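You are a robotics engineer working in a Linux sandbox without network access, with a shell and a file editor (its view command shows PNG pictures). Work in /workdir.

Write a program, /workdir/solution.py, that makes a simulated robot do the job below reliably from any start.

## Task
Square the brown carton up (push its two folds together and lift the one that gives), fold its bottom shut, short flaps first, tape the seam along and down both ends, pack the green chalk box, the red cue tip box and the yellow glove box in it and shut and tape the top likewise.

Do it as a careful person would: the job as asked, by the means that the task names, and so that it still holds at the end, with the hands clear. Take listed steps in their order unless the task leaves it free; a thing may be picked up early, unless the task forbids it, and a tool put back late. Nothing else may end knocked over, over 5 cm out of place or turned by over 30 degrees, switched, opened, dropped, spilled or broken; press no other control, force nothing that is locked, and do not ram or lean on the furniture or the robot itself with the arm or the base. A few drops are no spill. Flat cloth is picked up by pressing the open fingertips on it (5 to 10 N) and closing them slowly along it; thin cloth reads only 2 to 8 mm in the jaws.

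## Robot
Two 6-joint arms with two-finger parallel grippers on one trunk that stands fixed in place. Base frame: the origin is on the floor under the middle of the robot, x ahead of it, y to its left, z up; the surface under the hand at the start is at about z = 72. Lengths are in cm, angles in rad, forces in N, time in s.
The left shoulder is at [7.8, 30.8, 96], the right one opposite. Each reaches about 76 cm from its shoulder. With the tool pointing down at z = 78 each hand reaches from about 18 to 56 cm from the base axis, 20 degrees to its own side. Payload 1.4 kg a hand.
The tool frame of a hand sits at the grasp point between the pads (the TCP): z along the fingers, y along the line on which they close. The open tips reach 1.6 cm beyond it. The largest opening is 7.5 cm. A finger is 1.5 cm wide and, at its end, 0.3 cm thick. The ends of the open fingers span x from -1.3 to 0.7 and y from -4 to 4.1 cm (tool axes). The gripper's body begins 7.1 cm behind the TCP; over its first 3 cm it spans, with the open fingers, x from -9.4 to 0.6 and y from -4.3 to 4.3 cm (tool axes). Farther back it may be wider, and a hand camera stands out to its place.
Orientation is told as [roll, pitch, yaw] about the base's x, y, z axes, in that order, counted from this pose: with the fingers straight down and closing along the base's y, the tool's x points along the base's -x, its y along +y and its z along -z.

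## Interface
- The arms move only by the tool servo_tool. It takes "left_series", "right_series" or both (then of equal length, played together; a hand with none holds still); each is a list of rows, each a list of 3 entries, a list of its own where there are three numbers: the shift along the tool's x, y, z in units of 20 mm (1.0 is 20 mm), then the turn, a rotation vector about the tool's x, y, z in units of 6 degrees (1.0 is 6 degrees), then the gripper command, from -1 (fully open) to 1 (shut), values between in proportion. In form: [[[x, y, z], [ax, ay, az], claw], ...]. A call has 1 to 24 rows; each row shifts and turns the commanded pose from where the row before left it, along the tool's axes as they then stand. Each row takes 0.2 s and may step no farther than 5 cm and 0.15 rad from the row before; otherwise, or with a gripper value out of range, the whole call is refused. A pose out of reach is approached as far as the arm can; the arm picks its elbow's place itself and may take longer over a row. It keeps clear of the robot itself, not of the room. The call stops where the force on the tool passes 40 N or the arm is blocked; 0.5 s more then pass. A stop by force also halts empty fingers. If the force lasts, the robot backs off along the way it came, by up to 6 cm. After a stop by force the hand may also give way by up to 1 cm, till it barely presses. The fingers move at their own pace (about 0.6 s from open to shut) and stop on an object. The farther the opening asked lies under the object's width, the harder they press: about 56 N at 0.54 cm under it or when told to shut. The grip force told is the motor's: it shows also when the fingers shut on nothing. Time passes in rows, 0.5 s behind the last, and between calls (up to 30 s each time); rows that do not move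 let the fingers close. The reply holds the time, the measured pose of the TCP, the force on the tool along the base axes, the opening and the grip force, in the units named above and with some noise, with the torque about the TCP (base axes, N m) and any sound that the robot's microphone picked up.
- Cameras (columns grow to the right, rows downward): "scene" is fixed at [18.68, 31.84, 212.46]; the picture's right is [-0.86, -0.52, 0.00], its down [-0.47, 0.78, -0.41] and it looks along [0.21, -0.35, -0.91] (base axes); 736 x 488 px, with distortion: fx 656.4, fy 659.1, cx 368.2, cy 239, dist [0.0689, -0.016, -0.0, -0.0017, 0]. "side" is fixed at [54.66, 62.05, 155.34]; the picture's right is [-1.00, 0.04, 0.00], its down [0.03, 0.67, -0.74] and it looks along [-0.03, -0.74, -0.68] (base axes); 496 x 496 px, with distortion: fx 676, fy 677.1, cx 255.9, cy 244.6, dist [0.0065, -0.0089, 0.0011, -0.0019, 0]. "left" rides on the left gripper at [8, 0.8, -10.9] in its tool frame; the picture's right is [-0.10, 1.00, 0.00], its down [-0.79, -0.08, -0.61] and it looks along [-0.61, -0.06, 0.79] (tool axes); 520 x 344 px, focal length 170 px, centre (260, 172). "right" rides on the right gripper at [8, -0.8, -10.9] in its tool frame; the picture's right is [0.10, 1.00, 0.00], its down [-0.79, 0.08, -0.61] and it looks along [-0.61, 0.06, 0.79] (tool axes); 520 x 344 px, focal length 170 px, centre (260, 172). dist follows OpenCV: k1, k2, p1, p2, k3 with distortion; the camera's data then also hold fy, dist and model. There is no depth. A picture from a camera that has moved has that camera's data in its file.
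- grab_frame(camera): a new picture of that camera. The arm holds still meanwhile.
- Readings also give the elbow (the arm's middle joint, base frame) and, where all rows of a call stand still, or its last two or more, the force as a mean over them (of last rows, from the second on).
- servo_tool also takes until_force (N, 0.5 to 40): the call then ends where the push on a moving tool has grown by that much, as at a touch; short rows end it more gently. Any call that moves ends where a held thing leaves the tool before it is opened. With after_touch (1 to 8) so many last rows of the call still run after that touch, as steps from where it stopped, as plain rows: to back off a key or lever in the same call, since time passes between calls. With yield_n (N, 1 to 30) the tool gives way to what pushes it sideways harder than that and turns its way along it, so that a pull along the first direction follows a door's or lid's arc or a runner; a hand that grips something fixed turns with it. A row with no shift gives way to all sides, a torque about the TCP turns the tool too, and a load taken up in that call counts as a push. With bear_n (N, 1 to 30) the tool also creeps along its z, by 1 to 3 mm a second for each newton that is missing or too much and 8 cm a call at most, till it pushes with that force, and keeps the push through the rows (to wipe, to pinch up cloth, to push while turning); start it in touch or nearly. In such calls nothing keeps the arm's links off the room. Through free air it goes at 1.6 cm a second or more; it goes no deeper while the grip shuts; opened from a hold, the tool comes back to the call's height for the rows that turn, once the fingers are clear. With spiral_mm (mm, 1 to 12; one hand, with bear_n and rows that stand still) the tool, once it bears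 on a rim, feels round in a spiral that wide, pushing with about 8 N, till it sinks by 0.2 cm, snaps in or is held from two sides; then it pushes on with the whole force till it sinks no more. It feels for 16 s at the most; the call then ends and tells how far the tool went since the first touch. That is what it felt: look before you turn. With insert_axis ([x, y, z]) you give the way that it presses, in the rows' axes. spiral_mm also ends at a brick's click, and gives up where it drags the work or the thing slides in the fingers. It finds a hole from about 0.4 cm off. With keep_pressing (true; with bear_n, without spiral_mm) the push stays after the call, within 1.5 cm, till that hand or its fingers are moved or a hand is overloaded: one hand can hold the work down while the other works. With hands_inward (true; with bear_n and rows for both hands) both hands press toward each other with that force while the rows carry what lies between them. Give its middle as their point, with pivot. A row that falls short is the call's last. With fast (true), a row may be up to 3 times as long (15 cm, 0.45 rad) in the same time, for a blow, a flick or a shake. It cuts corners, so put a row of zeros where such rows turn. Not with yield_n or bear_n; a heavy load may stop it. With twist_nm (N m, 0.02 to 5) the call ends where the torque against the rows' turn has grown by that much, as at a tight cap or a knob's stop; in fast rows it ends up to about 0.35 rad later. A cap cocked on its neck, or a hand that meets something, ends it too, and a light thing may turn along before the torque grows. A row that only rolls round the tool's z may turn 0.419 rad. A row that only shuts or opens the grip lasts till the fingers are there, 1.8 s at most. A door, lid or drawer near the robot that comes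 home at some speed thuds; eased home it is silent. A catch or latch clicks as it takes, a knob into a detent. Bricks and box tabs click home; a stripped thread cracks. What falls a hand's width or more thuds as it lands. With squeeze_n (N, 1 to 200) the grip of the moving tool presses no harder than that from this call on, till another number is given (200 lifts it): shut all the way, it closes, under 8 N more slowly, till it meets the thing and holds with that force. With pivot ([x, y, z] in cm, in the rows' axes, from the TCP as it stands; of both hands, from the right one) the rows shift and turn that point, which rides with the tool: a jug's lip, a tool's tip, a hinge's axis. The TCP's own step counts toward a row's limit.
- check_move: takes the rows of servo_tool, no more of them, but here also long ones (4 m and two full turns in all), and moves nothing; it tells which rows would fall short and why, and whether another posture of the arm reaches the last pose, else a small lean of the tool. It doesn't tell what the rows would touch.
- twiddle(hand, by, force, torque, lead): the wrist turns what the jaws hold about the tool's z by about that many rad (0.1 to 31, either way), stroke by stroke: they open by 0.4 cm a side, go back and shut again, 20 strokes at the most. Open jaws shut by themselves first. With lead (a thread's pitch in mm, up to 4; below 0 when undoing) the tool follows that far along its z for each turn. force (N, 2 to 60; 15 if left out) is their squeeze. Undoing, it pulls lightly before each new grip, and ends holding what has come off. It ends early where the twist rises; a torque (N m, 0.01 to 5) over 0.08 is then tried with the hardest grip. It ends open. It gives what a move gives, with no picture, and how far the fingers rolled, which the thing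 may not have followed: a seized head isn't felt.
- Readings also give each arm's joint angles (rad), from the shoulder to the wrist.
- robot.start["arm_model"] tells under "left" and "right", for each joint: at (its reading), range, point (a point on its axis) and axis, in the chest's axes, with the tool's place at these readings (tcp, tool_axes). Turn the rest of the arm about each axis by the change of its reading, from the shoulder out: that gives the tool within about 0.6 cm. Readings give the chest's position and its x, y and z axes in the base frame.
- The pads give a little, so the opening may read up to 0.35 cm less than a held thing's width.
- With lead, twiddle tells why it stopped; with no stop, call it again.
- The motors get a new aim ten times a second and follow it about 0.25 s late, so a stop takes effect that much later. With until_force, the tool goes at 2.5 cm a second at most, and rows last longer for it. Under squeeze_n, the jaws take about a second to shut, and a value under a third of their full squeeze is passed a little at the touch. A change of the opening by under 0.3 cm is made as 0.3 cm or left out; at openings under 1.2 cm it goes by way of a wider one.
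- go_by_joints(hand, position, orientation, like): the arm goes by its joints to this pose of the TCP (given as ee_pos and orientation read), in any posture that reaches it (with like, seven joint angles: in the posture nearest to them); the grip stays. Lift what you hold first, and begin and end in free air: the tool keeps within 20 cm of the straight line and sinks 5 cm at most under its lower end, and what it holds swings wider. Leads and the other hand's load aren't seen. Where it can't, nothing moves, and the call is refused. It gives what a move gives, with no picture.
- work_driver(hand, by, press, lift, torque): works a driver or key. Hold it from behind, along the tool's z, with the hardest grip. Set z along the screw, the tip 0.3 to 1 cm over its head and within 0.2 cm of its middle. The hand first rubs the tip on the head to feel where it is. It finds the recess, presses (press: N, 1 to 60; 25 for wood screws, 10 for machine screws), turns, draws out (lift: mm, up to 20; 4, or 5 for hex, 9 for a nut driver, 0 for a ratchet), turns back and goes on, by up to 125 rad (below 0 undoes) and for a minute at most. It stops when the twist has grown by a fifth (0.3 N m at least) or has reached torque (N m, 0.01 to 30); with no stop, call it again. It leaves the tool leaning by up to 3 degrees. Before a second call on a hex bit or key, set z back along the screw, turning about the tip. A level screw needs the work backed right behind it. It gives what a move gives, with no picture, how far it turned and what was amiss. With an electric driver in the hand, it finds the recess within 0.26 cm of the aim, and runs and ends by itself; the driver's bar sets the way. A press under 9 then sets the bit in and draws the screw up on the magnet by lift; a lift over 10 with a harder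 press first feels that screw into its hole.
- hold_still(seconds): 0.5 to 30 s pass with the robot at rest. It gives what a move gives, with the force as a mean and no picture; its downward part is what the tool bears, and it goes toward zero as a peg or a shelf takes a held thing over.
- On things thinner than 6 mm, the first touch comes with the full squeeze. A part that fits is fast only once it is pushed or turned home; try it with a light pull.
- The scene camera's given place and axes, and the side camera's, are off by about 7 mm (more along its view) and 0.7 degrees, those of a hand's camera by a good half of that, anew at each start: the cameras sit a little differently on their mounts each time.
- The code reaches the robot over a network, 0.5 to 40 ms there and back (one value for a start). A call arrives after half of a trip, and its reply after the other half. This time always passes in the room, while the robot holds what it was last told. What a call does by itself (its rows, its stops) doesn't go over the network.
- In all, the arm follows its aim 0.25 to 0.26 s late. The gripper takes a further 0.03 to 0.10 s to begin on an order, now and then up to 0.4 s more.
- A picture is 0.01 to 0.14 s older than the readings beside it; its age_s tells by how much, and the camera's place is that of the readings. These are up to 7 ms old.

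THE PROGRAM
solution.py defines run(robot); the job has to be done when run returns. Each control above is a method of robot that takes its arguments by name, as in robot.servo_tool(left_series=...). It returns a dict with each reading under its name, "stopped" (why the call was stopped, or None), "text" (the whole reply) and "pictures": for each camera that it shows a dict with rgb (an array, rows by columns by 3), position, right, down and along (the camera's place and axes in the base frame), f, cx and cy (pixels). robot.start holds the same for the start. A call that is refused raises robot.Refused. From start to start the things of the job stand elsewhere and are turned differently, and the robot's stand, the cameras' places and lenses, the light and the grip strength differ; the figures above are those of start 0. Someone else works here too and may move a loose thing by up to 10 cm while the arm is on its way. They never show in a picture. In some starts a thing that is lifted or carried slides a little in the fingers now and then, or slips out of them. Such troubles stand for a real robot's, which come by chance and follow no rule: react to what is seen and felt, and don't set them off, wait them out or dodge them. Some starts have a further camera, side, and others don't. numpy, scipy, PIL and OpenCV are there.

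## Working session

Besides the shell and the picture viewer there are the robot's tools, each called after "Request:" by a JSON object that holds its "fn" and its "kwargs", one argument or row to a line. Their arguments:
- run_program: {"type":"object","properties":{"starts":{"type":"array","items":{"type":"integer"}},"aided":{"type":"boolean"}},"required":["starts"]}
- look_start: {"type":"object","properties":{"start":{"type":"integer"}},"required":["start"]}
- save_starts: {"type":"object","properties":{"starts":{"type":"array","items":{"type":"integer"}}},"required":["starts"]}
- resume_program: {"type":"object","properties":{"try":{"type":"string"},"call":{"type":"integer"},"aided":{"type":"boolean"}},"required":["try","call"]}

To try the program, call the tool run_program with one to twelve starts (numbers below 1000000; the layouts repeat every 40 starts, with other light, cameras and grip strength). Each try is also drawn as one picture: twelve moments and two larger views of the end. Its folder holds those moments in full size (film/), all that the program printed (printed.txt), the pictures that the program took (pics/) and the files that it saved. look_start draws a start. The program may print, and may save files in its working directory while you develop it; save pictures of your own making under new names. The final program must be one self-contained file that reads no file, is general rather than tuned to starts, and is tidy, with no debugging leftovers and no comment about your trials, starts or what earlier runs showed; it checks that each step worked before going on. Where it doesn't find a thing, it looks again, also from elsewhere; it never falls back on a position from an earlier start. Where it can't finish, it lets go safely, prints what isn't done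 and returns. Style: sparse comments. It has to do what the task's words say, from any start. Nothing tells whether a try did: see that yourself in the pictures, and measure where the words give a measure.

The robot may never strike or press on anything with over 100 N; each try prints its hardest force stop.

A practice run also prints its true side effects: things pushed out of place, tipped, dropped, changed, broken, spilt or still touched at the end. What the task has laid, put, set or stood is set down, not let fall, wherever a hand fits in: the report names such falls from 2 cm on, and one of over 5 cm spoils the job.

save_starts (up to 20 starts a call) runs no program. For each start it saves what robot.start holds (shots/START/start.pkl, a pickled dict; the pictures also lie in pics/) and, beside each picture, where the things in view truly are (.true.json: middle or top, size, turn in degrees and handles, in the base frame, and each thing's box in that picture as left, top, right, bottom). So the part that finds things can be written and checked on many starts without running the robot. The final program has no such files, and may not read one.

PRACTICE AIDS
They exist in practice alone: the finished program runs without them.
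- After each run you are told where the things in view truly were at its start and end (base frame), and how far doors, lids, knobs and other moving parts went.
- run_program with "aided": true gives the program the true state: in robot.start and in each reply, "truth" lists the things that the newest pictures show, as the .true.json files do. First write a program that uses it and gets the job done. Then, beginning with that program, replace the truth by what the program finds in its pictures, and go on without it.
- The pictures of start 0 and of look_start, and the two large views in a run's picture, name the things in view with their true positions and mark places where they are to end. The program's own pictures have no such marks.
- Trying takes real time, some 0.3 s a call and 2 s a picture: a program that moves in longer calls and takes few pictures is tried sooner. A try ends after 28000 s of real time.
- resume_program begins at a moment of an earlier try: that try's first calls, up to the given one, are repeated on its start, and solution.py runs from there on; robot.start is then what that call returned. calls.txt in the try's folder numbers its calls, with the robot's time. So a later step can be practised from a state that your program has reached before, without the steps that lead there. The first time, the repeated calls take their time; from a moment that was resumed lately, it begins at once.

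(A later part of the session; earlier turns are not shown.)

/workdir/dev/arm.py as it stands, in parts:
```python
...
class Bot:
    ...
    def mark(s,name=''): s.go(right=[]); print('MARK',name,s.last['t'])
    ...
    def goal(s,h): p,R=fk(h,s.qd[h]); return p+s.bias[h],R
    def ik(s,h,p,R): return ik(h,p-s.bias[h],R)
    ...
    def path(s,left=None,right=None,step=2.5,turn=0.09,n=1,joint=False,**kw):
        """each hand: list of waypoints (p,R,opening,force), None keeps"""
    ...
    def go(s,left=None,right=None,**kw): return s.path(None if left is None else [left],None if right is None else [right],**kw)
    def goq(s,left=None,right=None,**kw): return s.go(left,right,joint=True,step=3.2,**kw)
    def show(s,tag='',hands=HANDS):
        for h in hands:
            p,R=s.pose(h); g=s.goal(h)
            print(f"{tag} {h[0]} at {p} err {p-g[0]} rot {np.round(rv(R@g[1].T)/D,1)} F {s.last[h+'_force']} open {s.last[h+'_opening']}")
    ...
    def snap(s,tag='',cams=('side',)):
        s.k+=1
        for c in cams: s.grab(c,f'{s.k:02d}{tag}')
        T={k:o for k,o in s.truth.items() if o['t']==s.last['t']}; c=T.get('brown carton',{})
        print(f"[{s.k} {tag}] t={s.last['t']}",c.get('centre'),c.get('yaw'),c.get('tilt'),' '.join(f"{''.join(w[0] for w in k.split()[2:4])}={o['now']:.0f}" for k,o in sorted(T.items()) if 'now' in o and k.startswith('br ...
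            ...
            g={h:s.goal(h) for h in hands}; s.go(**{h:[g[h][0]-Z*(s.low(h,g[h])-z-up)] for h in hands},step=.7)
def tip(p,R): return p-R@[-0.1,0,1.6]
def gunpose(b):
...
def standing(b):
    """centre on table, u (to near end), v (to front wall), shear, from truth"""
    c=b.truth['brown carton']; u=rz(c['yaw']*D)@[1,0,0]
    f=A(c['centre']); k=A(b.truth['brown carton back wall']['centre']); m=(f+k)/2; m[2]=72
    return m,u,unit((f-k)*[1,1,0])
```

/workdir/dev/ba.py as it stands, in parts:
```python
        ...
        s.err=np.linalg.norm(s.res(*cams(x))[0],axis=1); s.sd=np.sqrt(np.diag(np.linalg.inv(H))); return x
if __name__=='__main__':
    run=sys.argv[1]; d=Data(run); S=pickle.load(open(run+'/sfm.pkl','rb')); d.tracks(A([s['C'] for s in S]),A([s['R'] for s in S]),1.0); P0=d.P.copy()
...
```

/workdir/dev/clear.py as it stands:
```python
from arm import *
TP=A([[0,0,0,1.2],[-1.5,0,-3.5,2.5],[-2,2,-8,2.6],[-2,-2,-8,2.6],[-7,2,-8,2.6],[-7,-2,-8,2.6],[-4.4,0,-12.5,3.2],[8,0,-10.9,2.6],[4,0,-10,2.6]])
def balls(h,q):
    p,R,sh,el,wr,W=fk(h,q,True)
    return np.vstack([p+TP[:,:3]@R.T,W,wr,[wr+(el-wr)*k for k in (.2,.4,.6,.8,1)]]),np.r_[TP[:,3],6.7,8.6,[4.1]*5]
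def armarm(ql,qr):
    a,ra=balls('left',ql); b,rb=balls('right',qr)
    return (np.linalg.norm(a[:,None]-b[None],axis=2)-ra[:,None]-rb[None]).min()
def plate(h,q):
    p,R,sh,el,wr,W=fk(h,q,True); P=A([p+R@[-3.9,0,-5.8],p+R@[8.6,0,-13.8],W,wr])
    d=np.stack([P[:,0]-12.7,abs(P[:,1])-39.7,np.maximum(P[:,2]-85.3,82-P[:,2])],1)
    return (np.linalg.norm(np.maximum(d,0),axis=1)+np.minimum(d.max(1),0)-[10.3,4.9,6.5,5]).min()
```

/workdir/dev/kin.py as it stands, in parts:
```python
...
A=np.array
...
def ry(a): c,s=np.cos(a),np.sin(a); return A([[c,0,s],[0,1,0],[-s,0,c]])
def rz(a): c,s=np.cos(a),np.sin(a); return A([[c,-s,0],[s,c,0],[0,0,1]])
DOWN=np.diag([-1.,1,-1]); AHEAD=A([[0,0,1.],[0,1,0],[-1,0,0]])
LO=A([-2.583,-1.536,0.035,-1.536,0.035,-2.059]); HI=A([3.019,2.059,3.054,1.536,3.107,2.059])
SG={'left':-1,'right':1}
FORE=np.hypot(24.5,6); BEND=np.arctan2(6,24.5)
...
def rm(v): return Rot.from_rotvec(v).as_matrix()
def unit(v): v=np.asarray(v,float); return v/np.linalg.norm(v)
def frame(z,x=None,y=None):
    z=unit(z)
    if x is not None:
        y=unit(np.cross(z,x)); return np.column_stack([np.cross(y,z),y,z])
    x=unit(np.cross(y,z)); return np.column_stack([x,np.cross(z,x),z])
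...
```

```bash
cd /workdir && cat > solution.py <<'EOF'
import sys,os,time
sys.path.insert(0,'/workdir/dev')
from arm import *
def run(robot):
    b=Bot(robot)
    c=A([49.7,-1.1,72.]); e=rz(-135*D)@[1,0,0]; t=np.cross(Z,e)
    B=c+11*e+.4*Z; R=frame(-Z-0.15*e,x=-t)
    def wall(a,F):
        d=e*np.cos(a*D)+Z*np.sin(a*D); n=e*np.sin(a*D)-Z*np.cos(a*D)
        return [tip(B+13*d+.5*n,R),R,None,-F*n]
    b.path(right=[wall(x,3) for x in range(80,136,5)],step=1.5); b.go(right=[],n=24); b.snap('over')
    b.path(right=[wall(x,0) for x in range(130,74,-5)],step=1.5); b.snap('rest')
    p=b.goal('left')[0]
    b.path(left=[[p+1*Z,None,None,0*Z],[p-5*t+4*Z],[A([34,26,98]),DOWN]],right=[[b.goal('right')[0]+6*Z+2*e]])
    M=c+7.7*Z; R=frame(t-Z,x=t+Z); P=c+10.8*e-9.6*t+7*Z
    b.go(right=[b.goal('right')[0]+4*Z]); b.goq(right=[P-8*R[:,2]+6*Z,R,5]); b.path(right=[[P-8*R[:,2]],[P]]); b.show('pinch',['right'])
    b.go(right=[None,None,0],n=7,squeeze_n=25); b.show('shut',['right']); b.snap(); b.mark('pinched')
    def hand(m,a,yaw): Q=rz(yaw*D)@rm(e*a*D); return [m+Q@(P-M),Q@R]
    M1=A([39,-10,84.6])
    W=[hand(M+3*Z,0,0),hand(M+7*Z+2*e,-22,0),hand(M+10*Z+4*e,-45,-10),hand(M1+6*Z+[3,3,0],-68,-40),hand(M1+5*Z,-90,-80),hand(M1+3*Z,-90,-118),hand(M1+1*Z,-90,-118)]
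    b.path(right=W,step=1.5); b.snap()
    b.go(right=hand(M1-.2*Z,-90,-118),step=.5); b.show('down',['right'])
    b.go(right=[None,None,3],n=4,squeeze_n=200); p,R=b.goal('right'); b.go(right=[p-7*R[:,2]]); b.snap(cams=('side','scene'))
    print(standing(b))
    for k,o in b.truth.items():
        if 'bottom flap' in k: print(k,o['pivot'],o['axis'],o['centre'],o['handles'])
    b.mark()
EOF
```

```text
(no output)
```

Request:
{"fn": "resume_program", "kwargs": {
  "try": "030_start2",
  "call": 52,
  "aided": true
}}

```text
start 2: the program ran to its end; ended at 109 s after 22 calls; force stops 0; side effects: none; picture: runs/035_start2/film.png
truly, at the start (base frame, cm): brown carton middle [49.1, -1.1, 72.2], turned -135.0 degrees; green chalk box middle [50.1, 25.5, 73.4], turned 30.0 degrees; brown carton inside top [46.0, 2.1, 79.8], turned -135.0 degrees; red cue tip box middle [65.9, 17.1, 73.5], turned -142.0 degrees; yellow glove box middle [70.9, 5.9, 73.7], turned -83.0 degrees; brown carton back bottom flap middle [32.3, -5.4, 73.1], turned to 0.0 degrees (shut 90.0, open 0.0); brown carton left bottom flap middle [45.6, 7.4, 72.8], turned to 0.0 degrees (shut 90.0, open 0.0); brown carton right bottom flap middle [30.1, -8.1, 72.4], turned to -0.0 degrees (shut 90.0, open 0.0); brown carton front bottom flap middle [42.9, 5.2, 72.2], turned to 0.0 degrees (shut 90.0, open 0.0); brown carton back wall middle [38.5, -11.7, 73.1], turned to 178.0 degrees (shut 90.0, open 0.0); red tape gun middle [19.7, -24.6, 74.9], turned -45.0 degrees; brown carton left wall middle [51.6, 1.4, 72.8], turned to 2.0 degrees (shut 90.0, open 0.0); brown carton back top flap middle [44.8, -17.9, 73.1], turned to 0.0 degrees (shut 90.0, open 0.0); brown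 carton front top flap middle [55.4, -7.3, 72.2], turned to 0.0 degrees (shut 90.0, open 0.0); brown carton left top flap middle [57.6, -4.6, 72.8], turned to 0.0 degrees (shut 90.0, open 0.0)
truly, at the end (base frame, cm): brown carton middle [48.2, -6.9, 84.6], turned 120.0 degrees; green chalk box middle [50.1, 25.5, 73.4], turned 30.0 degrees; brown carton inside top [41.6, -10.7, 89.1], turned 120.0 degrees; red cue tip box middle [65.9, 17.1, 73.5], turned -142.0 degrees; yellow glove box middle [70.9, 5.9, 73.7], turned -83.0 degrees; brown carton right bottom flap middle [35.3, 0.5, 93.1], turned to -0.1 degrees (shut 90.0, open 0.0); brown carton back bottom flap middle [33.6, -11.6, 93.5], turned to 0.0 degrees (shut 90.0, open 0.0); brown carton right wall middle [35.3, 0.5, 84.6], turned to 77.2 degrees (shut 90.0, open 0.0); brown carton back wall middle [33.6, -11.6, 84.6], turned to 102.8 degrees (shut 90.0, open 0.0); brown carton front bottom flap middle [48.2, -6.9, 93.5], turned to 0.2 degrees (shut 90.0, open 0.0); brown carton right top flap middle [35.3, 0.5, 76.2], turned to -0.0 degrees (shut 90.0, open 0.0); brown carton left bottom flap middle [46.4, -18.9, 93.1], turned to 0.0 degrees (shut 90.0, open 0.0); brown carton back top flap middle [33.6, -11.6, 75.8], turned to -0.0 degrees (shut 90.0, open 0.0); brown carton left wall middle [46.4, -18.9, 84.6], turned to 77.2 degrees (shut 90.0, open 0.0); brown carton front top flap middle [48.1, -6.9, 75.8], turned to 1.6 degrees (shut 90.0, open 0.0); brown carton left top flap middle [46.4, -18.9, 76.2], turned to 0.0 degrees (shut 90.0, open 0.0)
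truly, parts that move: brown carton back bottom flap turns from 90 (shut) to 0 (open) degrees: 0 at the start, 0 to 0 on the way, 0 at the end; brown carton left bottom flap turns from 90 (shut) to 0 (open) degrees: 0 at the start, 0 to 0 on the way, 0 at the end; brown carton right bottom flap turns from 90 (shut) to 0 (open) degrees: -0 at the start, -4.6 to 0.4 on the way, -0.1 at the end; brown carton front bottom flap turns from 90 (shut) to 0 (open) degrees: 0 at the start, 0 to 0.2 on the way, 0.2 at the end; brown carton back wall turns from 90 (shut) to 0 (open) degrees: 178 at the start, 45 to 178 on the way, 102.8 at the end; brown carton left wall turns from 90 (shut) to 0 (open) degrees: 2 at the start, 2 to 135 on the way, 77.2 at the end; brown carton back top flap turns from 90 (shut) to 0 (open) degrees: 0 at the start, 0 to 0 on the way, -0 at the end; brown carton front top flap turns from 90 (shut) to 0 (open) degrees: 0 at the start, 0 to 2.9 on the way, 1.6 at the end
state /workdir/state/61.3_39.98_36.76_-13.47.pkl 0.01999999999999602
[20 over] t=70.0 [49.7, -1.1, 72.2] -135.0 0 bb=0 bt=0 bw=45 fb=-0 ft=0 lb=0 lt=0 lw=135 rb=-0 rt=-0 rw=135
[21 rest] t=73.2 [49.7, -1.1, 72.2] -135.0 0 bb=0 bt=0 bw=88 fb=-0 ft=0 lb=0 lw=92 rb=-0 rt=-0 rw=92
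pinch r at [35.15 -2.32 79.27] err [-0.12 -0.37  0.27] rot [-0.   0.8 -0.8] F [-0.3, 0.4, 1.5] open 4.96
shut r at [35.38 -2.08 79.15] err [ 0.11 -0.13  0.15] rot [ 0.4  0.2 -0.3] F [-0.9, -1.0, 3.5] open 0.28
[22 ] t=94.1 [49.9, -0.9, 72.2] -135.0 0 bb=0 bt=0 bw=89 fb=0 ft=0 lb=0 lw=91 rb=0 rt=-0 rw=91
MARK pinched 94.8
[23 ] t=103.9 [47.9, -7.0, 84.8] 122.0 89 bb=0 bt=0 bw=104 fb=0 ft=1 lb=0 lt=0 lw=76 rb=-1 rt=-0 rw=76
down r at [36.58  0.78 94.71] err [0.07 0.25 0.71] rot [ 0.8 -0.5  0.2] F [-0.2, 0.1, 4.9] open 0.28
[24 ] t=108.2 [48.2, -6.9, 84.6] 120.0 90 bb=0 bt=-0 bw=103 fb=0 ft=2 lb=0 lt=0 lw=77 rb=-0 rt=-0 rw=77
(array([40.9 , -9.25, 72.  ]), array([-0.5 ,  0.87,  0.  ]), array([0.95, 0.31, 0.  ]))
brown carton back bottom flap [33.6, -11.6, 89.7] [-0.5, 0.87, 0.0] [33.6, -11.6, 93.5] [[31.8, -8.5, 96.5]]
brown carton left bottom flap [46.4, -18.9, 89.3] [-0.95, -0.3, 0.0] [46.4, -18.9, 93.1] [[44.2, -19.6, 96.1]]
brown carton right bottom flap [35.3, 0.5, 89.3] [0.95, 0.3, 0.0] [35.3, 0.5, 93.1] [[37.6, 1.2, 96.1]]
brown carton front bottom flap [48.2, -6.9, 89.7] [0.5, -0.87, 0.0] [48.2, -6.9, 93.5] [[50.0, -10.0, 96.5]]
MARK  109.0
```

```bash
cd /workdir && cat > solution.py <<'EOF'
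import sys,os,time
sys.path.insert(0,'/workdir/dev')
from arm import *
from clear import *
def run(robot):
    b=Bot(robot); m,u,v=standing(b)
    w=np.cross(Z,v)*np.sign(np.cross(Z,v)@u)
    S={'left':1,'right':-1}
    RR={h:frame(-Z-.5*g*w,x=-v) for h,g in S.items()}
    def arc(h,a,F=0,gap=.5):
        g=S[h]; H=m+g*10.9*u+17.3*Z-2*v; R=RR[h]
        r=np.interp(a,[0,90,135],[6.5,5,5])
        d=Z*np.cos(a*D)-g*w*np.sin(a*D); nn=g*w*np.cos(a*D)+Z*np.sin(a*D)
        return [tip(H+r*d+gap*nn,R),R,0,-F*nn]
    for a in (0,45,90,135):
        q={h:b.ik(h,*arc(h,a)[:2]) for h in S}; print(a,q['left'][1],q['right'][1],armarm(q['left'][0],q['right'][0]))
    b.go(right=[b.goal('right')[0]+3*Z]); p=arc('right',0,gap=3); b.goq(right=[p[0]+5*Z,p[1],0]); p=arc('left',0,gap=3); b.goq(left=[p[0]+5*Z,p[1],0])
    b.go(**{h:arc(h,0,gap=3) for h in S}); b.snap(); b.mark('ready')
    for top in (45,90,135):
        b.path(**{h:[arc(h,a,F=min(a/12,4)) for a in range(top-45,top+1,9)] for h in S},step=1); b.go(left=[],n=8); b.show(top); b.snap(f'at{top}')
        if top>45:
            b.path(**{h:[arc(h,a) for a in range(top-10,top-76,-13)] for h in S},step=1); b.snap('rest')
    b.snap(cams=('side','scene','left','right'))
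    b.mark()
EOF
cat > ~/.last 2>/dev/null <<'EOF'
EOF
tail -3 runs/035_start2/calls.txt
```

```text
72 108.2 s grab_frame
73 108.2 s grab_frame
74 109.0 s servo_tool
```

Request:
{"fn": "resume_program", "kwargs": {
  "try": "035_start2",
  "call": 74,
  "aided": true
}}

```text
start 2: the program crashed; ended at 116 s after 4 calls; force stops 0; side effects: none; picture: runs/036_start2/film.png
truly, at the start (base frame, cm): brown carton middle [49.1, -1.1, 72.2], turned -135.0 degrees; green chalk box middle [50.1, 25.5, 73.4], turned 30.0 degrees; brown carton inside top [46.0, 2.1, 79.8], turned -135.0 degrees; red cue tip box middle [65.9, 17.1, 73.5], turned -142.0 degrees; yellow glove box middle [70.9, 5.9, 73.7], turned -83.0 degrees; brown carton back bottom flap middle [32.3, -5.4, 73.1], turned to 0.0 degrees (shut 90.0, open 0.0); brown carton left bottom flap middle [45.6, 7.4, 72.8], turned to 0.0 degrees (shut 90.0, open 0.0); brown carton right bottom flap middle [30.1, -8.1, 72.4], turned to -0.0 degrees (shut 90.0, open 0.0); brown carton front bottom flap middle [42.9, 5.2, 72.2], turned to 0.0 degrees (shut 90.0, open 0.0); brown carton back wall middle [38.5, -11.7, 73.1], turned to 178.0 degrees (shut 90.0, open 0.0); red tape gun middle [19.7, -24.6, 74.9], turned -45.0 degrees; brown carton left wall middle [51.6, 1.4, 72.8], turned to 2.0 degrees (shut 90.0, open 0.0); brown carton back top flap middle [44.8, -17.9, 73.1], turned to 0.0 degrees (shut 90.0, open 0.0); brown carton front top flap middle [55.4, -7.3, 72.2], turned to 0.0 degrees (shut 90.0, open 0.0); brown carton left top flap middle [57.6, -4.6, 72.8], turned to 0.0 degrees (shut 90.0, open 0.0)
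truly, at the end (base frame, cm): brown carton middle [48.2, -6.9, 84.6], turned 120.0 degrees; green chalk box middle [50.1, 25.5, 73.4], turned 30.0 degrees; brown carton inside top [41.6, -10.7, 89.1], turned 120.0 degrees; red cue tip box middle [65.9, 17.1, 73.5], turned -142.0 degrees; yellow glove box middle [70.9, 5.9, 73.7], turned -83.0 degrees; brown carton right bottom flap middle [35.3, 0.5, 93.1], turned to -0.1 degrees (shut 90.0, open 0.0); brown carton left bottom flap middle [46.4, -18.9, 93.1], turned to 0.0 degrees (shut 90.0, open 0.0); brown carton back bottom flap middle [33.6, -11.6, 93.5], turned to 0.0 degrees (shut 90.0, open 0.0); brown carton right wall middle [35.3, 0.5, 84.6], turned to 77.2 degrees (shut 90.0, open 0.0); brown carton left wall middle [46.4, -18.9, 84.6], turned to 77.2 degrees (shut 90.0, open 0.0); brown carton front bottom flap middle [48.2, -6.9, 93.5], turned to 0.2 degrees (shut 90.0, open 0.0); brown carton back wall middle [33.6, -11.6, 84.6], turned to 102.8 degrees (shut 90.0, open 0.0); carton leaflet middle [67.8, -30.3, 85.3], turned -135.0 degrees; brown carton right top flap middle [35.3, 0.5, 76.2], turned to -0.0 degrees (shut 90.0, open 0.0); brown carton left top flap middle [46.4, -18.9, 76.2], turned to 0.0 degrees (shut 90.0, open 0.0); brown carton back top flap middle [33.6, -11.6, 75.8], turned to -0.0 degrees (shut 90.0, open 0.0)
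truly, parts that move: brown carton back bottom flap turns from 90 (shut) to 0 (open) degrees: 0 at the start, 0 to 0 on the way, 0 at the end; brown carton left bottom flap turns from 90 (shut) to 0 (open) degrees: 0 at the start, 0 to 0 on the way, 0 at the end; brown carton right bottom flap turns from 90 (shut) to 0 (open) degrees: -0 at the start, -4.6 to 0.4 on the way, -0.1 at the end; brown carton front bottom flap turns from 90 (shut) to 0 (open) degrees: 0 at the start, 0 to 0.2 on the way, 0.2 at the end; brown carton back wall turns from 90 (shut) to 0 (open) degrees: 178 at the start, 45 to 178 on the way, 102.8 at the end; brown carton left wall turns from 90 (shut) to 0 (open) degrees: 2 at the start, 2 to 135 on the way, 77.2 at the end; brown carton back top flap turns from 90 (shut) to 0 (open) degrees: 0 at the start, 0 to 0 on the way, -0 at the end; brown carton front top flap turns from 90 (shut) to 0 (open) degrees: 0 at the start, 0 to 2.9 on the way, 1.6 at the end
state /workdir/state/109.0_34.47_31.62_-0.78.pkl 0.020000000000003126
0 0.714893278761327 -0.1385869671039084 21.785656487163664
45 0.7724162846609205 0.05741457953082785 13.596261169989468
90 0.9050482769407355 0.2361101101165497 11.13057584068795
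135 1.0079186440396215 0.3465239473811881 13.25803734175968
UNREACHABLE right [ 45.49 -22.87 102.23] [ 0.03  1.01  0.24  2.03  1.13 -0.31] -0.4957165568956663
UNREACHABLE right [ 45.49 -22.87  97.23] [ 0.03  0.91  0.61  1.76  1.13 -0.31] -0.22085441735132738
Traceback (most recent call last):
  File "solution.py", line 18, in run
    b.go(**{h:arc(h,0,gap=3) for h in S}); b.snap(); b.mark('ready')
    ~~~~^^^^^^^^^^^^^^^^^^^^^^^^^^^^^^^^^
  File "/workdir/dev/arm.py", line 79, in go
    def go(s,left=None,right=None,**kw): return s.path(None if left is None else [left],None if right is None else [right],**kw)
                                                ~~~~~~^^^^^^^^^^^^^^^^^^^^^^^^^^^^^^^^^^^^^^^^^^^^^^^^^^^^^^^^^^^^^^^^^^^^^^^^^^
  File "/workdir/dev/arm.py", line 78, in path
    return s.play(out,**kw)
           ~~~~~~^^^^^^^^^^
  File "/workdir/dev/arm.py", line 46, in play
    r=s.r.servo_tool(**{h+'_series':v for h,v in rows.items()},**kw); s.last.update(r); s.note(r)
Refused: row 1 steps farther than a row can; nothing moved
```

```bash
cd /workdir && cat > dev/plan.py <<'EOF'
from arm import *
def iks(h,P,R):
    """vectorised: joints, margin (rad), elbow, wrist, W"""
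    g=SG[h]; base=A([6,-30*g,96.]); W=P-R@[4.4,0,16.63]-base
    a=np.arctan2(W[...,1],W[...,0]); c,s=np.cos(a),np.sin(a); N=R@AHEAD.T
    n0=c[...,None]*N[...,0,:]+s[...,None]*N[...,1,:]; n1=c[...,None]*N[...,1,:]-s[...,None]*N[...,0,:]
    yaw=np.arcsin(np.clip(n1[...,0],-1,1)); phi=np.arctan2(-N[...,2,0],n0[...,0]); roll=np.arctan2(-n1[...,2],n1[...,1])
    phi=np.where(phi<-2,phi+2*np.pi,phi)
    r=np.hypot(W[...,0],W[...,1])-2-7.4*np.cos(phi); z=W[...,2]+7.4*np.sin(phi); d=np.hypot(r,z)
    e=np.arccos(np.clip((d*d-26.4**2-FORE**2)/(2*26.4*FORE),-1,1))
    q2=np.arctan2(r,z)-np.arctan2(FORE*np.sin(e),26.4+FORE*np.cos(e))
    Q=np.stack([g*a,q2,e+BEND,phi-q2-e-BEND+np.pi/2,np.pi/2-g*yaw,g*roll],-1)
    m=np.minimum(np.minimum(Q-LO,HI-Q).min(-1),(26.4+FORE-d)/8)
    at=lambda r,z: base+np.stack([c*(r+2),s*(r+2),z],-1)
    return Q,m,at(26.4*np.sin(q2),26.4*np.cos(q2)),at(r,z),W+base
TP=A([[0,0,0,1.2],[-1.5,0,-3.5,2.5],[-2,2,-8,2.6],[-2,-2,-8,2.6],[-7,2,-8,2.6],[-7,-2,-8,2.6],[-4.4,0,-12.5,3.2],[8,0,-10.9,2.6],[4,0,-10,2.6]])
RAD=np.r_[TP[:,3],6.7,8.6,[4.1]*5]
def place(P,R,pts): return P[...,None,:]+np.swapaxes(R@A(pts,float).T,-1,-2)
def body(h,P,R):
    Q,m,el,wr,W=iks(h,P,R)
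    B=np.concatenate([place(P,R,TP[:,:3]),np.stack([W]+[wr+(el-wr)*k for k in (0,.2,.4,.6,.8,1)],-2)],-2)
    S=np.concatenate([place(P,R,[[-3.9,0,-5.8],[8.6,0,-13.8]]),B[...,9:11,:]],-2)
    d=np.stack([S[...,0]-12.7,abs(S[...,1])-39.7,abs(S[...,2]-83.65)-1.65],-1)
    pl=(np.linalg.norm(np.maximum(d,0),axis=-1)+np.minimum(d.max(-1),0)-[10.3,4.9,6.5,5]).min(-1)
    return m,pl,B
def apart(a,b): return (np.linalg.norm(a[...,:,None,:]-b[...,None,:,:],axis=-1)-RAD[:,None]-RAD).min((-1,-2))
def gap(P,R,cloud,w=0,skip=0.):
    """distance from the hand to the nearest point; the last `skip` cm of the fingers don't count"""
    L=((cloud-P[...,None,:])@R).astype(np.float32); x,y,z=L[...,0],abs(L[...,1]),L[...,2]; mx=np.maximum
    side=mx(x-.6,mx(np.minimum((z-x-2.5)*.707,(z-.408*x+.164)*.926),-9.4-x))
    fing=mx(mx(side,mx(z-1.6+skip,-7.1-z)),mx(w/2-y if w>1 else -9,y-w/2-.3-(1.6-z)*.125))
    box=mx(mx(abs(x+4.4)-5,y-4.3),abs(z+8.6)-1.5)
    mot=mx(np.hypot(x+4.4,y)-3.3,abs(z+15)-5)
    cam=mx(mx(abs(x-8)-1.6,y-2.2),abs(z+11.2)-1.6); stalk=mx(mx(abs(x-4)-4,y-1.2),abs(z+11.2)-.7)
    return np.minimum(np.minimum(np.minimum(fing,box),np.minimum(mot,cam)),stalk).min(-1)
def sheet(c,a,b,s=1.3):
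    """points on the rectangle c +-a +-b"""
    i,j=[np.linspace(-1,1,int(2*np.linalg.norm(k)/s)+2) for k in (a,b)]
    return (c+i[:,None,None]*a+j[None,:,None]*b).reshape(-1,3)
def cone(axis=-Z,leans=(0,15,30,45,60),rolls=12):
    F=frame(axis,x=[1,.01,.02]); out=[]
    for l in leans:
        n=max(1,int(round(24*np.sin(l*D))))
        for k in range(n):
            T=F@rz(k/n*2*np.pi)@ry(l*D)@rz(-k/n*2*np.pi); out+=[T@rz(j/rolls*2*np.pi) for j in range(rolls)]
    return A(out)
def soft(x,cap): return np.minimum(x,cap)+.02*x
def rate(h,tips,C,clouds,w=0,skip=2.2,keep=80):
    tips=A(tips); R=np.repeat(C[:,None],len(tips),1); P=tips-R@[-.1,0,1.6]
    m,pl,B=body(h,P,R); s=np.minimum(m*10,pl).min(1); i=np.argsort(-s)[:400]; i=i[s[i]>min(0,s.max()-1)]
    g=np.min([gap(P[i,k],R[i,k],c,w,skip) for k,c in enumerate(clouds)],0)
    t=np.minimum(s[i],3*g); j=np.argsort(-t)[:keep]
    return C[i[j]],t[j],B[i[j]],np.c_[m.min(1)[i],pl.min(1)[i],g][j]
def pair(L,Rr):
    d=apart(L[2][:,None],Rr[2][None]).min(-1); s=np.minimum(d,np.minimum(L[1][:,None],Rr[1][None]))+.05*(L[1][:,None]+Rr[1][None])
    i,j=np.unravel_index(s.argmax(),s.shape)
    return L[0][i],Rr[0][j],s[i,j],(L[3][i],Rr[3][j],d[i,j])
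def flap(m,d,a,half,out,z,ang):
    """points of a flap whose hinge lies `out` along d"""
    k=Z*np.cos(ang*D)-d*np.sin(ang*D); return sheet(m+out*d+z*Z+3.75*k,half*a,3.75*k)
def carton(m,u,v,top,sh=(0,0),lg=(0,0)):
    P=[flap(m,g*u,v,7,10.9,top-.4,a) for g,a in zip((1,-1),sh)]+[flap(m,g*v,u,10.7,7.4,top,a) for g,a in zip((1,-1),lg)]
    P+=[sheet(m+g*11*u+(top-2.5)*Z,7.5*v,2.5*Z,2) for g in(1,-1)]+[sheet(m+g*7.5*v+(top-2.5)*Z,11*u,2.5*Z,2) for g in(1,-1)]
    return np.vstack(P)
def flaptip(m,d,out,z,a,r,gap=.5):
    return m+out*d+z*Z+r*(Z*np.cos(a*D)-d*np.sin(a*D))+gap*(d*np.cos(a*D)+Z*np.sin(a*D))
if __name__=='__main__':
    import time; C=cone(); print(len(C))
    for m,top in ((A([40.9,-9.25,72]),17.7),(A([38,-18,72.]),17.7),(A([38,-18,72.]),10.3)):
      for phi in (45,70,90,110,135,160):
        u=rz(phi*D)@[1,0,0]; v=np.cross(u,Z); t0=time.time()
        An=(0,45,90,130); cl=[carton(m,u,v,top,(a,a)) for a in An]
        best=max((pair(*[rate(h,[flaptip(m,g*u,10.9,top-.4,a,np.interp(a,[0,90],[6.7,5]))+o*v for a in An],C,cl) for h,g in (('left',1),('right',-1))])[2:]+(o,) for o in (-2,0,2)),key=lambda x:x[0])
        An=(0,45,90); cl=[carton(m,u,v,top,(90,90),(a,a)) for a in An]
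        b2=max((pair(*[rate(h,[flaptip(m,k*g*v,7.4,top,a,np.interp(a,[0,90],[6.7,4.5]))+o*u for a in An],C,cl) for h,g in (('left',1),('right',-1))])[2:]+(k,o) for k in (1,-1) for o in (-5,0,5)),key=lambda x:x[0])
        print(m,top,phi,'short %.1f'%best[0],*best[1][:2],'%.1f'%best[1][2],best[2],'| long %.1f'%b2[0],*b2[1][:2],'%.1f'%b2[1][2],b2[2:],'%.1fs'%(time.time()-t0))
EOF
cd dev && python3 plan.py
```

```text
684
[40.9  -9.25 72.  ] 17.7 45 short 1.5 [ 0.32 20.97  0.42] [ 0.46 13.75  1.  ] 5.0 0 | long 3.9 [ 0.48 10.5   1.52] [ 0.4  18.82  1.17] 3.9 (-1, -5) 2.0s
[40.9  -9.25 72.  ] 17.7 70 short 2.3 [ 0.33 21.64  0.7 ] [ 0.32 17.28  0.7 ] 3.5 0 | long 3.1 [0.89 8.38 0.94] [ 0.31 22.07  1.  ] 4.1 (-1, -5) 1.9s
[40.9  -9.25 72.  ] 17.7 90 short 2.3 [ 0.72 19.31  0.72] [ 0.62 19.3   0.69] 2.3 2 | long 2.9 [0.88 9.57 0.99] [ 0.32 21.24  0.88] 3.3 (-1, -5) 1.8s
[40.9  -9.25 72.  ] 17.7 110 short 2.5 [ 0.76 15.65  0.78] [ 0.55 21.99  0.74] 2.3 2 | long 3.3 [ 0.31 19.92  0.99] [ 0.44 13.13  1.1 ] 3.8 (1, 5) 1.8s
[40.9  -9.25 72.  ] 17.7 135 short 1.9 [ 0.84 12.33  0.57] [ 0.29 22.39  1.12] 2.0 2 | long 4.1 [ 0.45 17.69  1.27] [ 0.73 14.22  1.25] 4.6 (1, 5) 1.8s
[40.9  -9.25 72.  ] 17.7 160 short 1.3 [ 0.73 10.65  0.39] [ 0.12 24.29  0.46] 3.4 2 | long 4.7 [ 0.47 19.17  1.4 ] [ 0.69 16.23  1.6 ] 4.9 (1, 5) 1.9s
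[ 38. -18.  72.] 17.7 45 short 1.5 [ 0.24 18.25  0.42] [ 0.46 11.99  1.  ] 5.0 0 | long 3.8 [0.6  7.11 1.35] [ 0.36 15.25  1.14] 3.7 (-1, -5) 1.6s
[ 38. -18.  72.] 17.7 70 short 2.2 [ 0.23 19.09  0.65] [ 0.68 13.41  0.78] 2.3 2 | long 3.3 [0.8  8.06 1.38] [ 0.29 19.84  1.  ] 3.9 (-1, -5) 1.8s
[ 38. -18.  72.] 17.7 90 short 2.3 [ 0.61 16.56  0.72] [ 0.41 16.56  0.69] 2.3 2 | long 3.2 [0.86 7.19 0.99] [ 0.31 19.77  0.98] 4.0 (-1, -5) 1.9s
[ 38. -18.  72.] 17.7 110 short 2.5 [ 0.57 13.24  0.78] [ 0.47 19.33  0.74] 2.3 2 | long 3.2 [ 0.3  15.77  0.96] [ 0.41 11.07  1.1 ] 3.7 (1, 5) 1.9s
[ 38. -18.  72.] 17.7 135 short 1.4 [0.5  8.57 0.53] [ 0.12 17.77  0.89] 1.8 -2 | long 4.1 [ 0.45 15.15  1.27] [ 0.64 12.74  1.25] 4.6 (1, 5) 1.7s
[ 38. -18.  72.] 17.7 160 short 1.4 [1.09 6.15 0.41] [ 0.32 18.78  0.81] 2.0 0 | long 4.7 [ 0.5  17.39  1.4 ] [ 0.51 13.64  1.6 ] 4.9 (1, 5) 1.7s
[ 38. -18.  72.] 10.3 45 short 1.5 [ 0.57 16.5   0.42] [0.7  6.57 1.  ] 5.0 0 | long 4.2 [0.5  6.45 1.29] [ 0.39 14.22  1.28] 4.7 (-1, -5) 1.8s
[ 38. -18.  72.] 10.3 70 short 2.3 [ 0.54 17.38  0.7 ] [ 0.31 12.79  0.7 ] 3.5 0 | long 4.0 [1.08 3.66 1.38] [ 0.42 16.5   1.21] 4.4 (-1, -5) 1.9s
[ 38. -18.  72.] 10.3 90 short 2.3 [ 0.96 15.    0.72] [ 0.41 14.99  0.69] 2.3 2 | long 3.4 [0.72 6.55 1.02] [ 0.37 18.36  1.25] 3.1 (-1, -5) 1.8s
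[ 38. -18.  72.] 10.3 110 short 2.5 [ 0.9  10.1   0.78] [ 0.75 17.27  0.74] 2.3 2 | long 3.6 [ 0.46 16.35  1.07] [0.45 7.72 1.47] 4.4 (1, 5) 2.0s
[ 38. -18.  72.] 10.3 135 short 2.3 [0.6  2.35 0.83] [ 0.36 21.06  0.78] 2.1 2 | long 4.2 [ 0.49 15.26  1.27] [0.61 8.94 1.53] 5.0 (1, 5) 1.8s
[ 38. -18.  72.] 10.3 160 short 1.4 [1.07 3.9  0.41] [ 0.62 15.39  0.81] 2.0 0 | long 4.7 [ 0.78 11.88  1.4 ] [0.62 8.72 1.6 ] 4.9 (1, 5) 1.8s
```

```bash
cd /workdir && cat > solution.py <<'EOF'
import sys,os,time
sys.path.insert(0,'/workdir/dev')
from plan import *
def run(robot):
    b=Bot(robot); m,u,v=standing(b); top=17.7
    w=np.cross(Z,v)*np.sign(np.cross(Z,v)@u); uu=unit(u+w); vv=np.cross(uu,Z)
    S={'left':1,'right':-1}; C=cone()
    An=(0,45,90,130); cl=[carton(m,uu,vv,top,(a,a)) for a in An]; rad=lambda a:np.interp(a,[0,90],[6.5,5])
    best=max((pair(*[rate(h,[flaptip(m,g*uu,10.9,top-.4,a,rad(a))+o*vv for a in An],C,cl) for h,g in S.items()])+(o,) for o in (-2,0,2)),key=lambda x:x[2])
    print(best); RR=dict(left=best[0],right=best[1]); o=best[4]
    def arc(h,a,F=0,gap=.5):
        g=S[h]; R=RR[h]; nn=g*w*np.cos(a*D)+Z*np.sin(a*D)
        return [tip(flaptip(m+g*10.9*u,g*w,0,top-.4,a,rad(a),gap)+o*v,R),R,0,-F*nn]
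    b.go(right=[b.goal('right')[0]+3*Z]); p=arc('right',0,gap=3); b.goq(right=[p[0]+4*Z,p[1],0]); p=arc('left',0,gap=3); b.goq(left=[p[0]+4*Z,p[1],0])
    b.go(**{h:arc(h,0,gap=3) for h in S}); b.snap(); b.mark('ready')
    for top_ in (45,90,135):
        b.path(**{h:[arc(h,a,F=min(a/12,4)) for a in range(top_-45,top_+1,9)] for h in S},step=1); b.go(left=[],n=8); b.show(top_); b.snap(f'at{top_}')
        if top_>45:
            b.path(**{h:[arc(h,a) for a in range(top_-10,top_-76,-13)] for h in S},step=1); b.snap('rest')
    b.snap(cams=('side','scene','left','right'))
    b.mark()
EOF
```

```text
(no output)
```

Request:
{"fn": "resume_program", "kwargs": {
  "try": "035_start2",
  "call": 74,
  "aided": true
}}

```text
start 2: the program ran to its end; ended at 143 s after 24 calls; force stops 0; side effects: parcel left bottom is still touched; parcel back bottom is still touched; parcel front bottom is still touched; picture: runs/037_start2/film.png
truly, at the start (base frame, cm): brown carton middle [49.1, -1.1, 72.2], turned -135.0 degrees; green chalk box middle [50.1, 25.5, 73.4], turned 30.0 degrees; brown carton inside top [46.0, 2.1, 79.8], turned -135.0 degrees; red cue tip box middle [65.9, 17.1, 73.5], turned -142.0 degrees; yellow glove box middle [70.9, 5.9, 73.7], turned -83.0 degrees; brown carton back bottom flap middle [32.3, -5.4, 73.1], turned to 0.0 degrees (shut 90.0, open 0.0); brown carton left bottom flap middle [45.6, 7.4, 72.8], turned to 0.0 degrees (shut 90.0, open 0.0); brown carton right bottom flap middle [30.1, -8.1, 72.4], turned to -0.0 degrees (shut 90.0, open 0.0); brown carton front bottom flap middle [42.9, 5.2, 72.2], turned to 0.0 degrees (shut 90.0, open 0.0); brown carton back wall middle [38.5, -11.7, 73.1], turned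 to 178.0 degrees (shut 90.0, open 0.0); red tape gun middle [19.7, -24.6, 74.9], turned -45.0 degrees; brown carton left wall middle [51.6, 1.4, 72.8], turned to 2.0 degrees (shut 90.0, open 0.0); brown carton back top flap middle [44.8, -17.9, 73.1], turned to 0.0 degrees (shut 90.0, open 0.0); brown carton front top flap middle [55.4, -7.3, 72.2], turned to 0.0 degrees (shut 90.0, open 0.0); brown carton left top flap middle [57.6, -4.6, 72.8], turned to 0.0 degrees (shut 90.0, open 0.0)
truly, at the end (base frame, cm): brown carton middle [41.3, -4.0, 85.1], turned -156.0 degrees; green chalk box middle [50.1, 25.5, 73.4], turned 30.0 degrees; brown carton inside top [44.6, -11.2, 89.1], turned -156.0 degrees; red cue tip box middle [65.9, 17.1, 73.5], turned -142.0 degrees; yellow glove box middle [70.9, 5.9, 73.7], turned -83.0 degrees; brown carton front bottom flap middle [41.6, -4.5, 94.0], turned to 0.9 degrees (shut 90.0, open 0.0); brown carton left bottom flap middle [47.7, -6.4, 93.3], turned to 0.7 degrees (shut 90.0, open 0.0); brown carton back bottom flap middle [33.6, -17.4, 93.5], turned to 0.1 degrees (shut 90.0, open 0.0); brown carton left wall middle [47.5, -6.0, 84.9], turned to 32.8 degrees (shut 90.0, open 0.0); brown carton back wall middle [33.4, -16.9, 84.6], turned to 147.2 degrees (shut 90.0, open 0.0); brown carton right bottom flap middle [27.4, -15.3, 93.4], turned to 1.0 degrees (shut 90.0, open 0.0); brown carton front top flap middle [41.2, -3.6, 76.2], turned to 1.1 degrees (shut 90.0, open 0.0); brown carton right wall middle [27.2, -14.9, 84.9], turned to 32.8 degrees (shut 90.0, open 0.0); brown carton left top flap middle [47.4, -5.6, 76.4], turned to -0.2 degrees (shut 90.0, open 0.0); brown carton back top flap middle [33.2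, -16.5, 75.8], turned to -0.4 degrees (shut 90.0, open 0.0); brown carton right top flap middle [27.0, -14.5, 76.4], turned to -0.0 degrees (shut 90.0, open 0.0)
truly, parts that move: brown carton back bottom flap turns from 90 (shut) to 0 (open) degrees: 0 at the start, -4.9 to 0.1 on the way, 0.1 at the end; brown carton left bottom flap turns from 90 (shut) to 0 (open) degrees: 0 at the start, 0 to 7.2 on the way, 0.7 at the end; brown carton right bottom flap turns from 90 (shut) to 0 (open) degrees: -0 at the start, -0.1 to 6.1 on the way, 1 at the end; brown carton front bottom flap turns from 90 (shut) to 0 (open) degrees: 0 at the start, -4.9 to 1.1 on the way, 0.9 at the end; brown carton back wall turns from 90 (shut) to 0 (open) degrees: 178 at the start, 102.8 to 178 on the way, 147.2 at the end; brown carton left wall turns from 90 (shut) to 0 (open) degrees: 2 at the start, 2 to 77.2 on the way, 32.8 at the end; brown carton back top flap turns from 90 (shut) to 0 (open) degrees: 0 at the start, -1.2 to 0 on the way, -0.4 at the end; brown carton front top flap turns from 90 (shut) to 0 (open) degrees: 0 at the start, -0.6 to 1.6 on the way, 1.1 at the end
state /workdir/state/109.0_34.47_31.62_-0.78.pkl 0.020000000000003126
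(array([[-0.01,  1.  ,  0.  ],
       [ 0.87,  0.01, -0.5 ],
       [-0.5 , -0.  , -0.87]]), array([[ 0.01, -1.  , -0.  ],
       [-0.87, -0.01,  0.5 ],
       [-0.5 ,  0.  , -0.87]]), np.float64(2.2291190531113285), (array([ 0.56, 16.87,  0.68]), array([ 0.2 , 22.06,  0.68]), np.float64(3.309457014453416)), 0)
UNREACHABLE right [ 47.28 -22.43 101.14] [ 0.07  0.61  0.9   1.59  1.05 -1.5 ] -0.05672394733748343
[25 ] t=121.1 [48.2, -6.9, 84.6] 120.0 90 bb=0 bt=-0 bw=103 fb=0 ft=2 lb=0 lt=0 lw=77 rb=-0 rt=-0 rw=77
MARK ready 121.9
45 l at [36.15 -2.59 94.82] err [-0.42 -0.14 -0.23] rot [-0.1  0.4 -0.5] F [-6.2, 6.2, 0.1] open 0.0
45 r at [ 45.82 -15.73  95.18] err [0.6  0.32 0.13] rot [ 0.5 -1.2  0.3] F [7.9, -1.4, 5.5] open 0.0
[26 at45] t=126.4 [49.1, -8.3, 84.6] 156.0 90 bb=-4 bt=-0 bw=150 fb=-5 ft=0 lb=7 lt=0 lw=30 rb=6 rt=-0 rw=30
90 l at [36.09 -3.03 91.27] err [-0.88  0.65  0.13] rot [ 1.4  1.4 -0.4] F [-0.6, 2.8, 8.9] open 0.0
90 r at [ 45.2  -15.26  91.17] err [ 0.38 -0.45  0.03] rot [-0.6 -0.5 -0.7] F [2.7, -2.4, 7.2] open 0.0
[27 at90] t=130.3 [48.5, -8.8, 84.6] 163.0 90 bb=-5 bt=-1 bw=161 fb=-5 ft=-1 lb=6 lt=0 lw=19 rb=6 rt=-0 rw=19
[28 rest] t=133.4 [47.8, -6.7, 85.3] 168.0 86 bb=-1 bt=-1 bw=133 fb=-1 ft=-0 lb=2 lt=0 lw=47 rb=2 rt=-0 rw=47
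135 l at [35.75 -0.9  86.93] err [-0.88  1.73 -0.52] rot [3.2 2.1 1. ] F [0.0, 0.2, 2.2] open 0.0
135 r at [ 45.43 -16.98  88.39] err [ 0.26 -1.11  0.94] rot [-0.8 -0.4 -1.1] F [-1.0, -1.5, 8.1] open 0.0
[29 at135] t=138.6 [45.4, -6.3, 84.6] -171.0 90 bb=-1 bt=-1 bw=162 fb=1 ft=1 lb=0 lt=-0 lw=18 rb=1 rt=-0 rw=18
[30 rest] t=141.8 [41.4, -4.0, 85.1] -155.0 93 bb=0 bt=-0 bw=148 fb=1 ft=1 lb=1 lt=-0 lw=32 rb=1 rt=-0 rw=32
[31 ] t=141.8 [41.4, -4.0, 85.1] -156.0 93 bb=0 bt=-0 bw=147 fb=1 ft=1 lb=1 lt=-0 lw=33 rb=1 rt=-0 rw=33
MARK  142.7
```

```bash
cd /workdir && python3 - <<'EOF'
s=open('dev/arm.py').read()
s=s.replace("def tip(p,R): return p-R@[-0.1,0,1.6]","""def tip(p,R,n=None):
    if n is None: return p-R@[-0.1,0,1.6]
    k=np.clip(4*(unit(n)@R),-1,1); return p-R@[-.15+.75*k[0],.3*k[1],1.6]""")
open('dev/arm.py','w').write(s)
EOF
cat > solution.py <<'EOF'
import sys,os,time
sys.path.insert(0,'/workdir/dev')
from plan import *
def run(robot):
    b=Bot(robot); m,u,v=standing(b); top=17.7
    w=np.cross(Z,v)*np.sign(np.cross(Z,v)@u); uu=unit(u+w); vv=np.cross(uu,Z)
    S={'left':1,'right':-1}; C=cone(leans=(20,30,40,50),rolls=16); o=-2
    An=(0,45,90,130); cl=[carton(m,uu,vv,top,(a,a)) for a in An]; rad=lambda a:np.interp(a,[0,90],[6.3,5])
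    best=pair(*[rate(h,[flaptip(m,g*uu,10.9,top-.4,a,rad(a),1.5)+g*o*vv for a in An],C,cl,skip=0) for h,g in S.items()])
    print(best); RR=dict(left=best[0],right=best[1])
    def arc(h,a,F=0,gap=.2):
        g=S[h]; R=RR[h]; nn=g*u*np.cos(a*D)+Z*np.sin(a*D)
        return [tip(flaptip(m+g*10.9*u,g*u,0,top-.4,a,rad(a),gap)+g*o*v,R,-nn),R,0,-F*nn]
    b.go(right=[b.goal('right')[0]+3*Z]); p=arc('right',0,gap=2); b.goq(right=[p[0]+3*Z,p[1],0]); p=arc('left',0,gap=2); b.goq(left=[p[0]+3*Z,p[1],0])
    b.go(**{h:arc(h,0,gap=2) for h in S}); b.snap(); b.mark('ready')
    for a in (0,8,16,24,32,45,60,75,90):
        b.go(**{h:arc(h,a,F=min(a/20,2)) for h in S},step=.5); b.snap(f'at{a}')
        if a in (24,45,90): b.show(a)
        if abs(b.truth['brown carton back wall']['now']-90)>22: return
    b.mark()
    b.path(**{h:[arc(h,a) for a in range(80,14,-13)] for h in S},step=1); b.snap('rest')
    b.path(**{h:[arc(h,a,F=2) for a in range(25,136,10)] for h in S},step=1); b.go(left=[],n=12); b.snap('over'); b.show()
    b.path(**{h:[arc(h,a) for a in range(125,54,-10)] for h in S},step=1)
    b.snap(cams=('side','scene','left','right'))
    b.mark()
EOF
```

```text
(no output)
```

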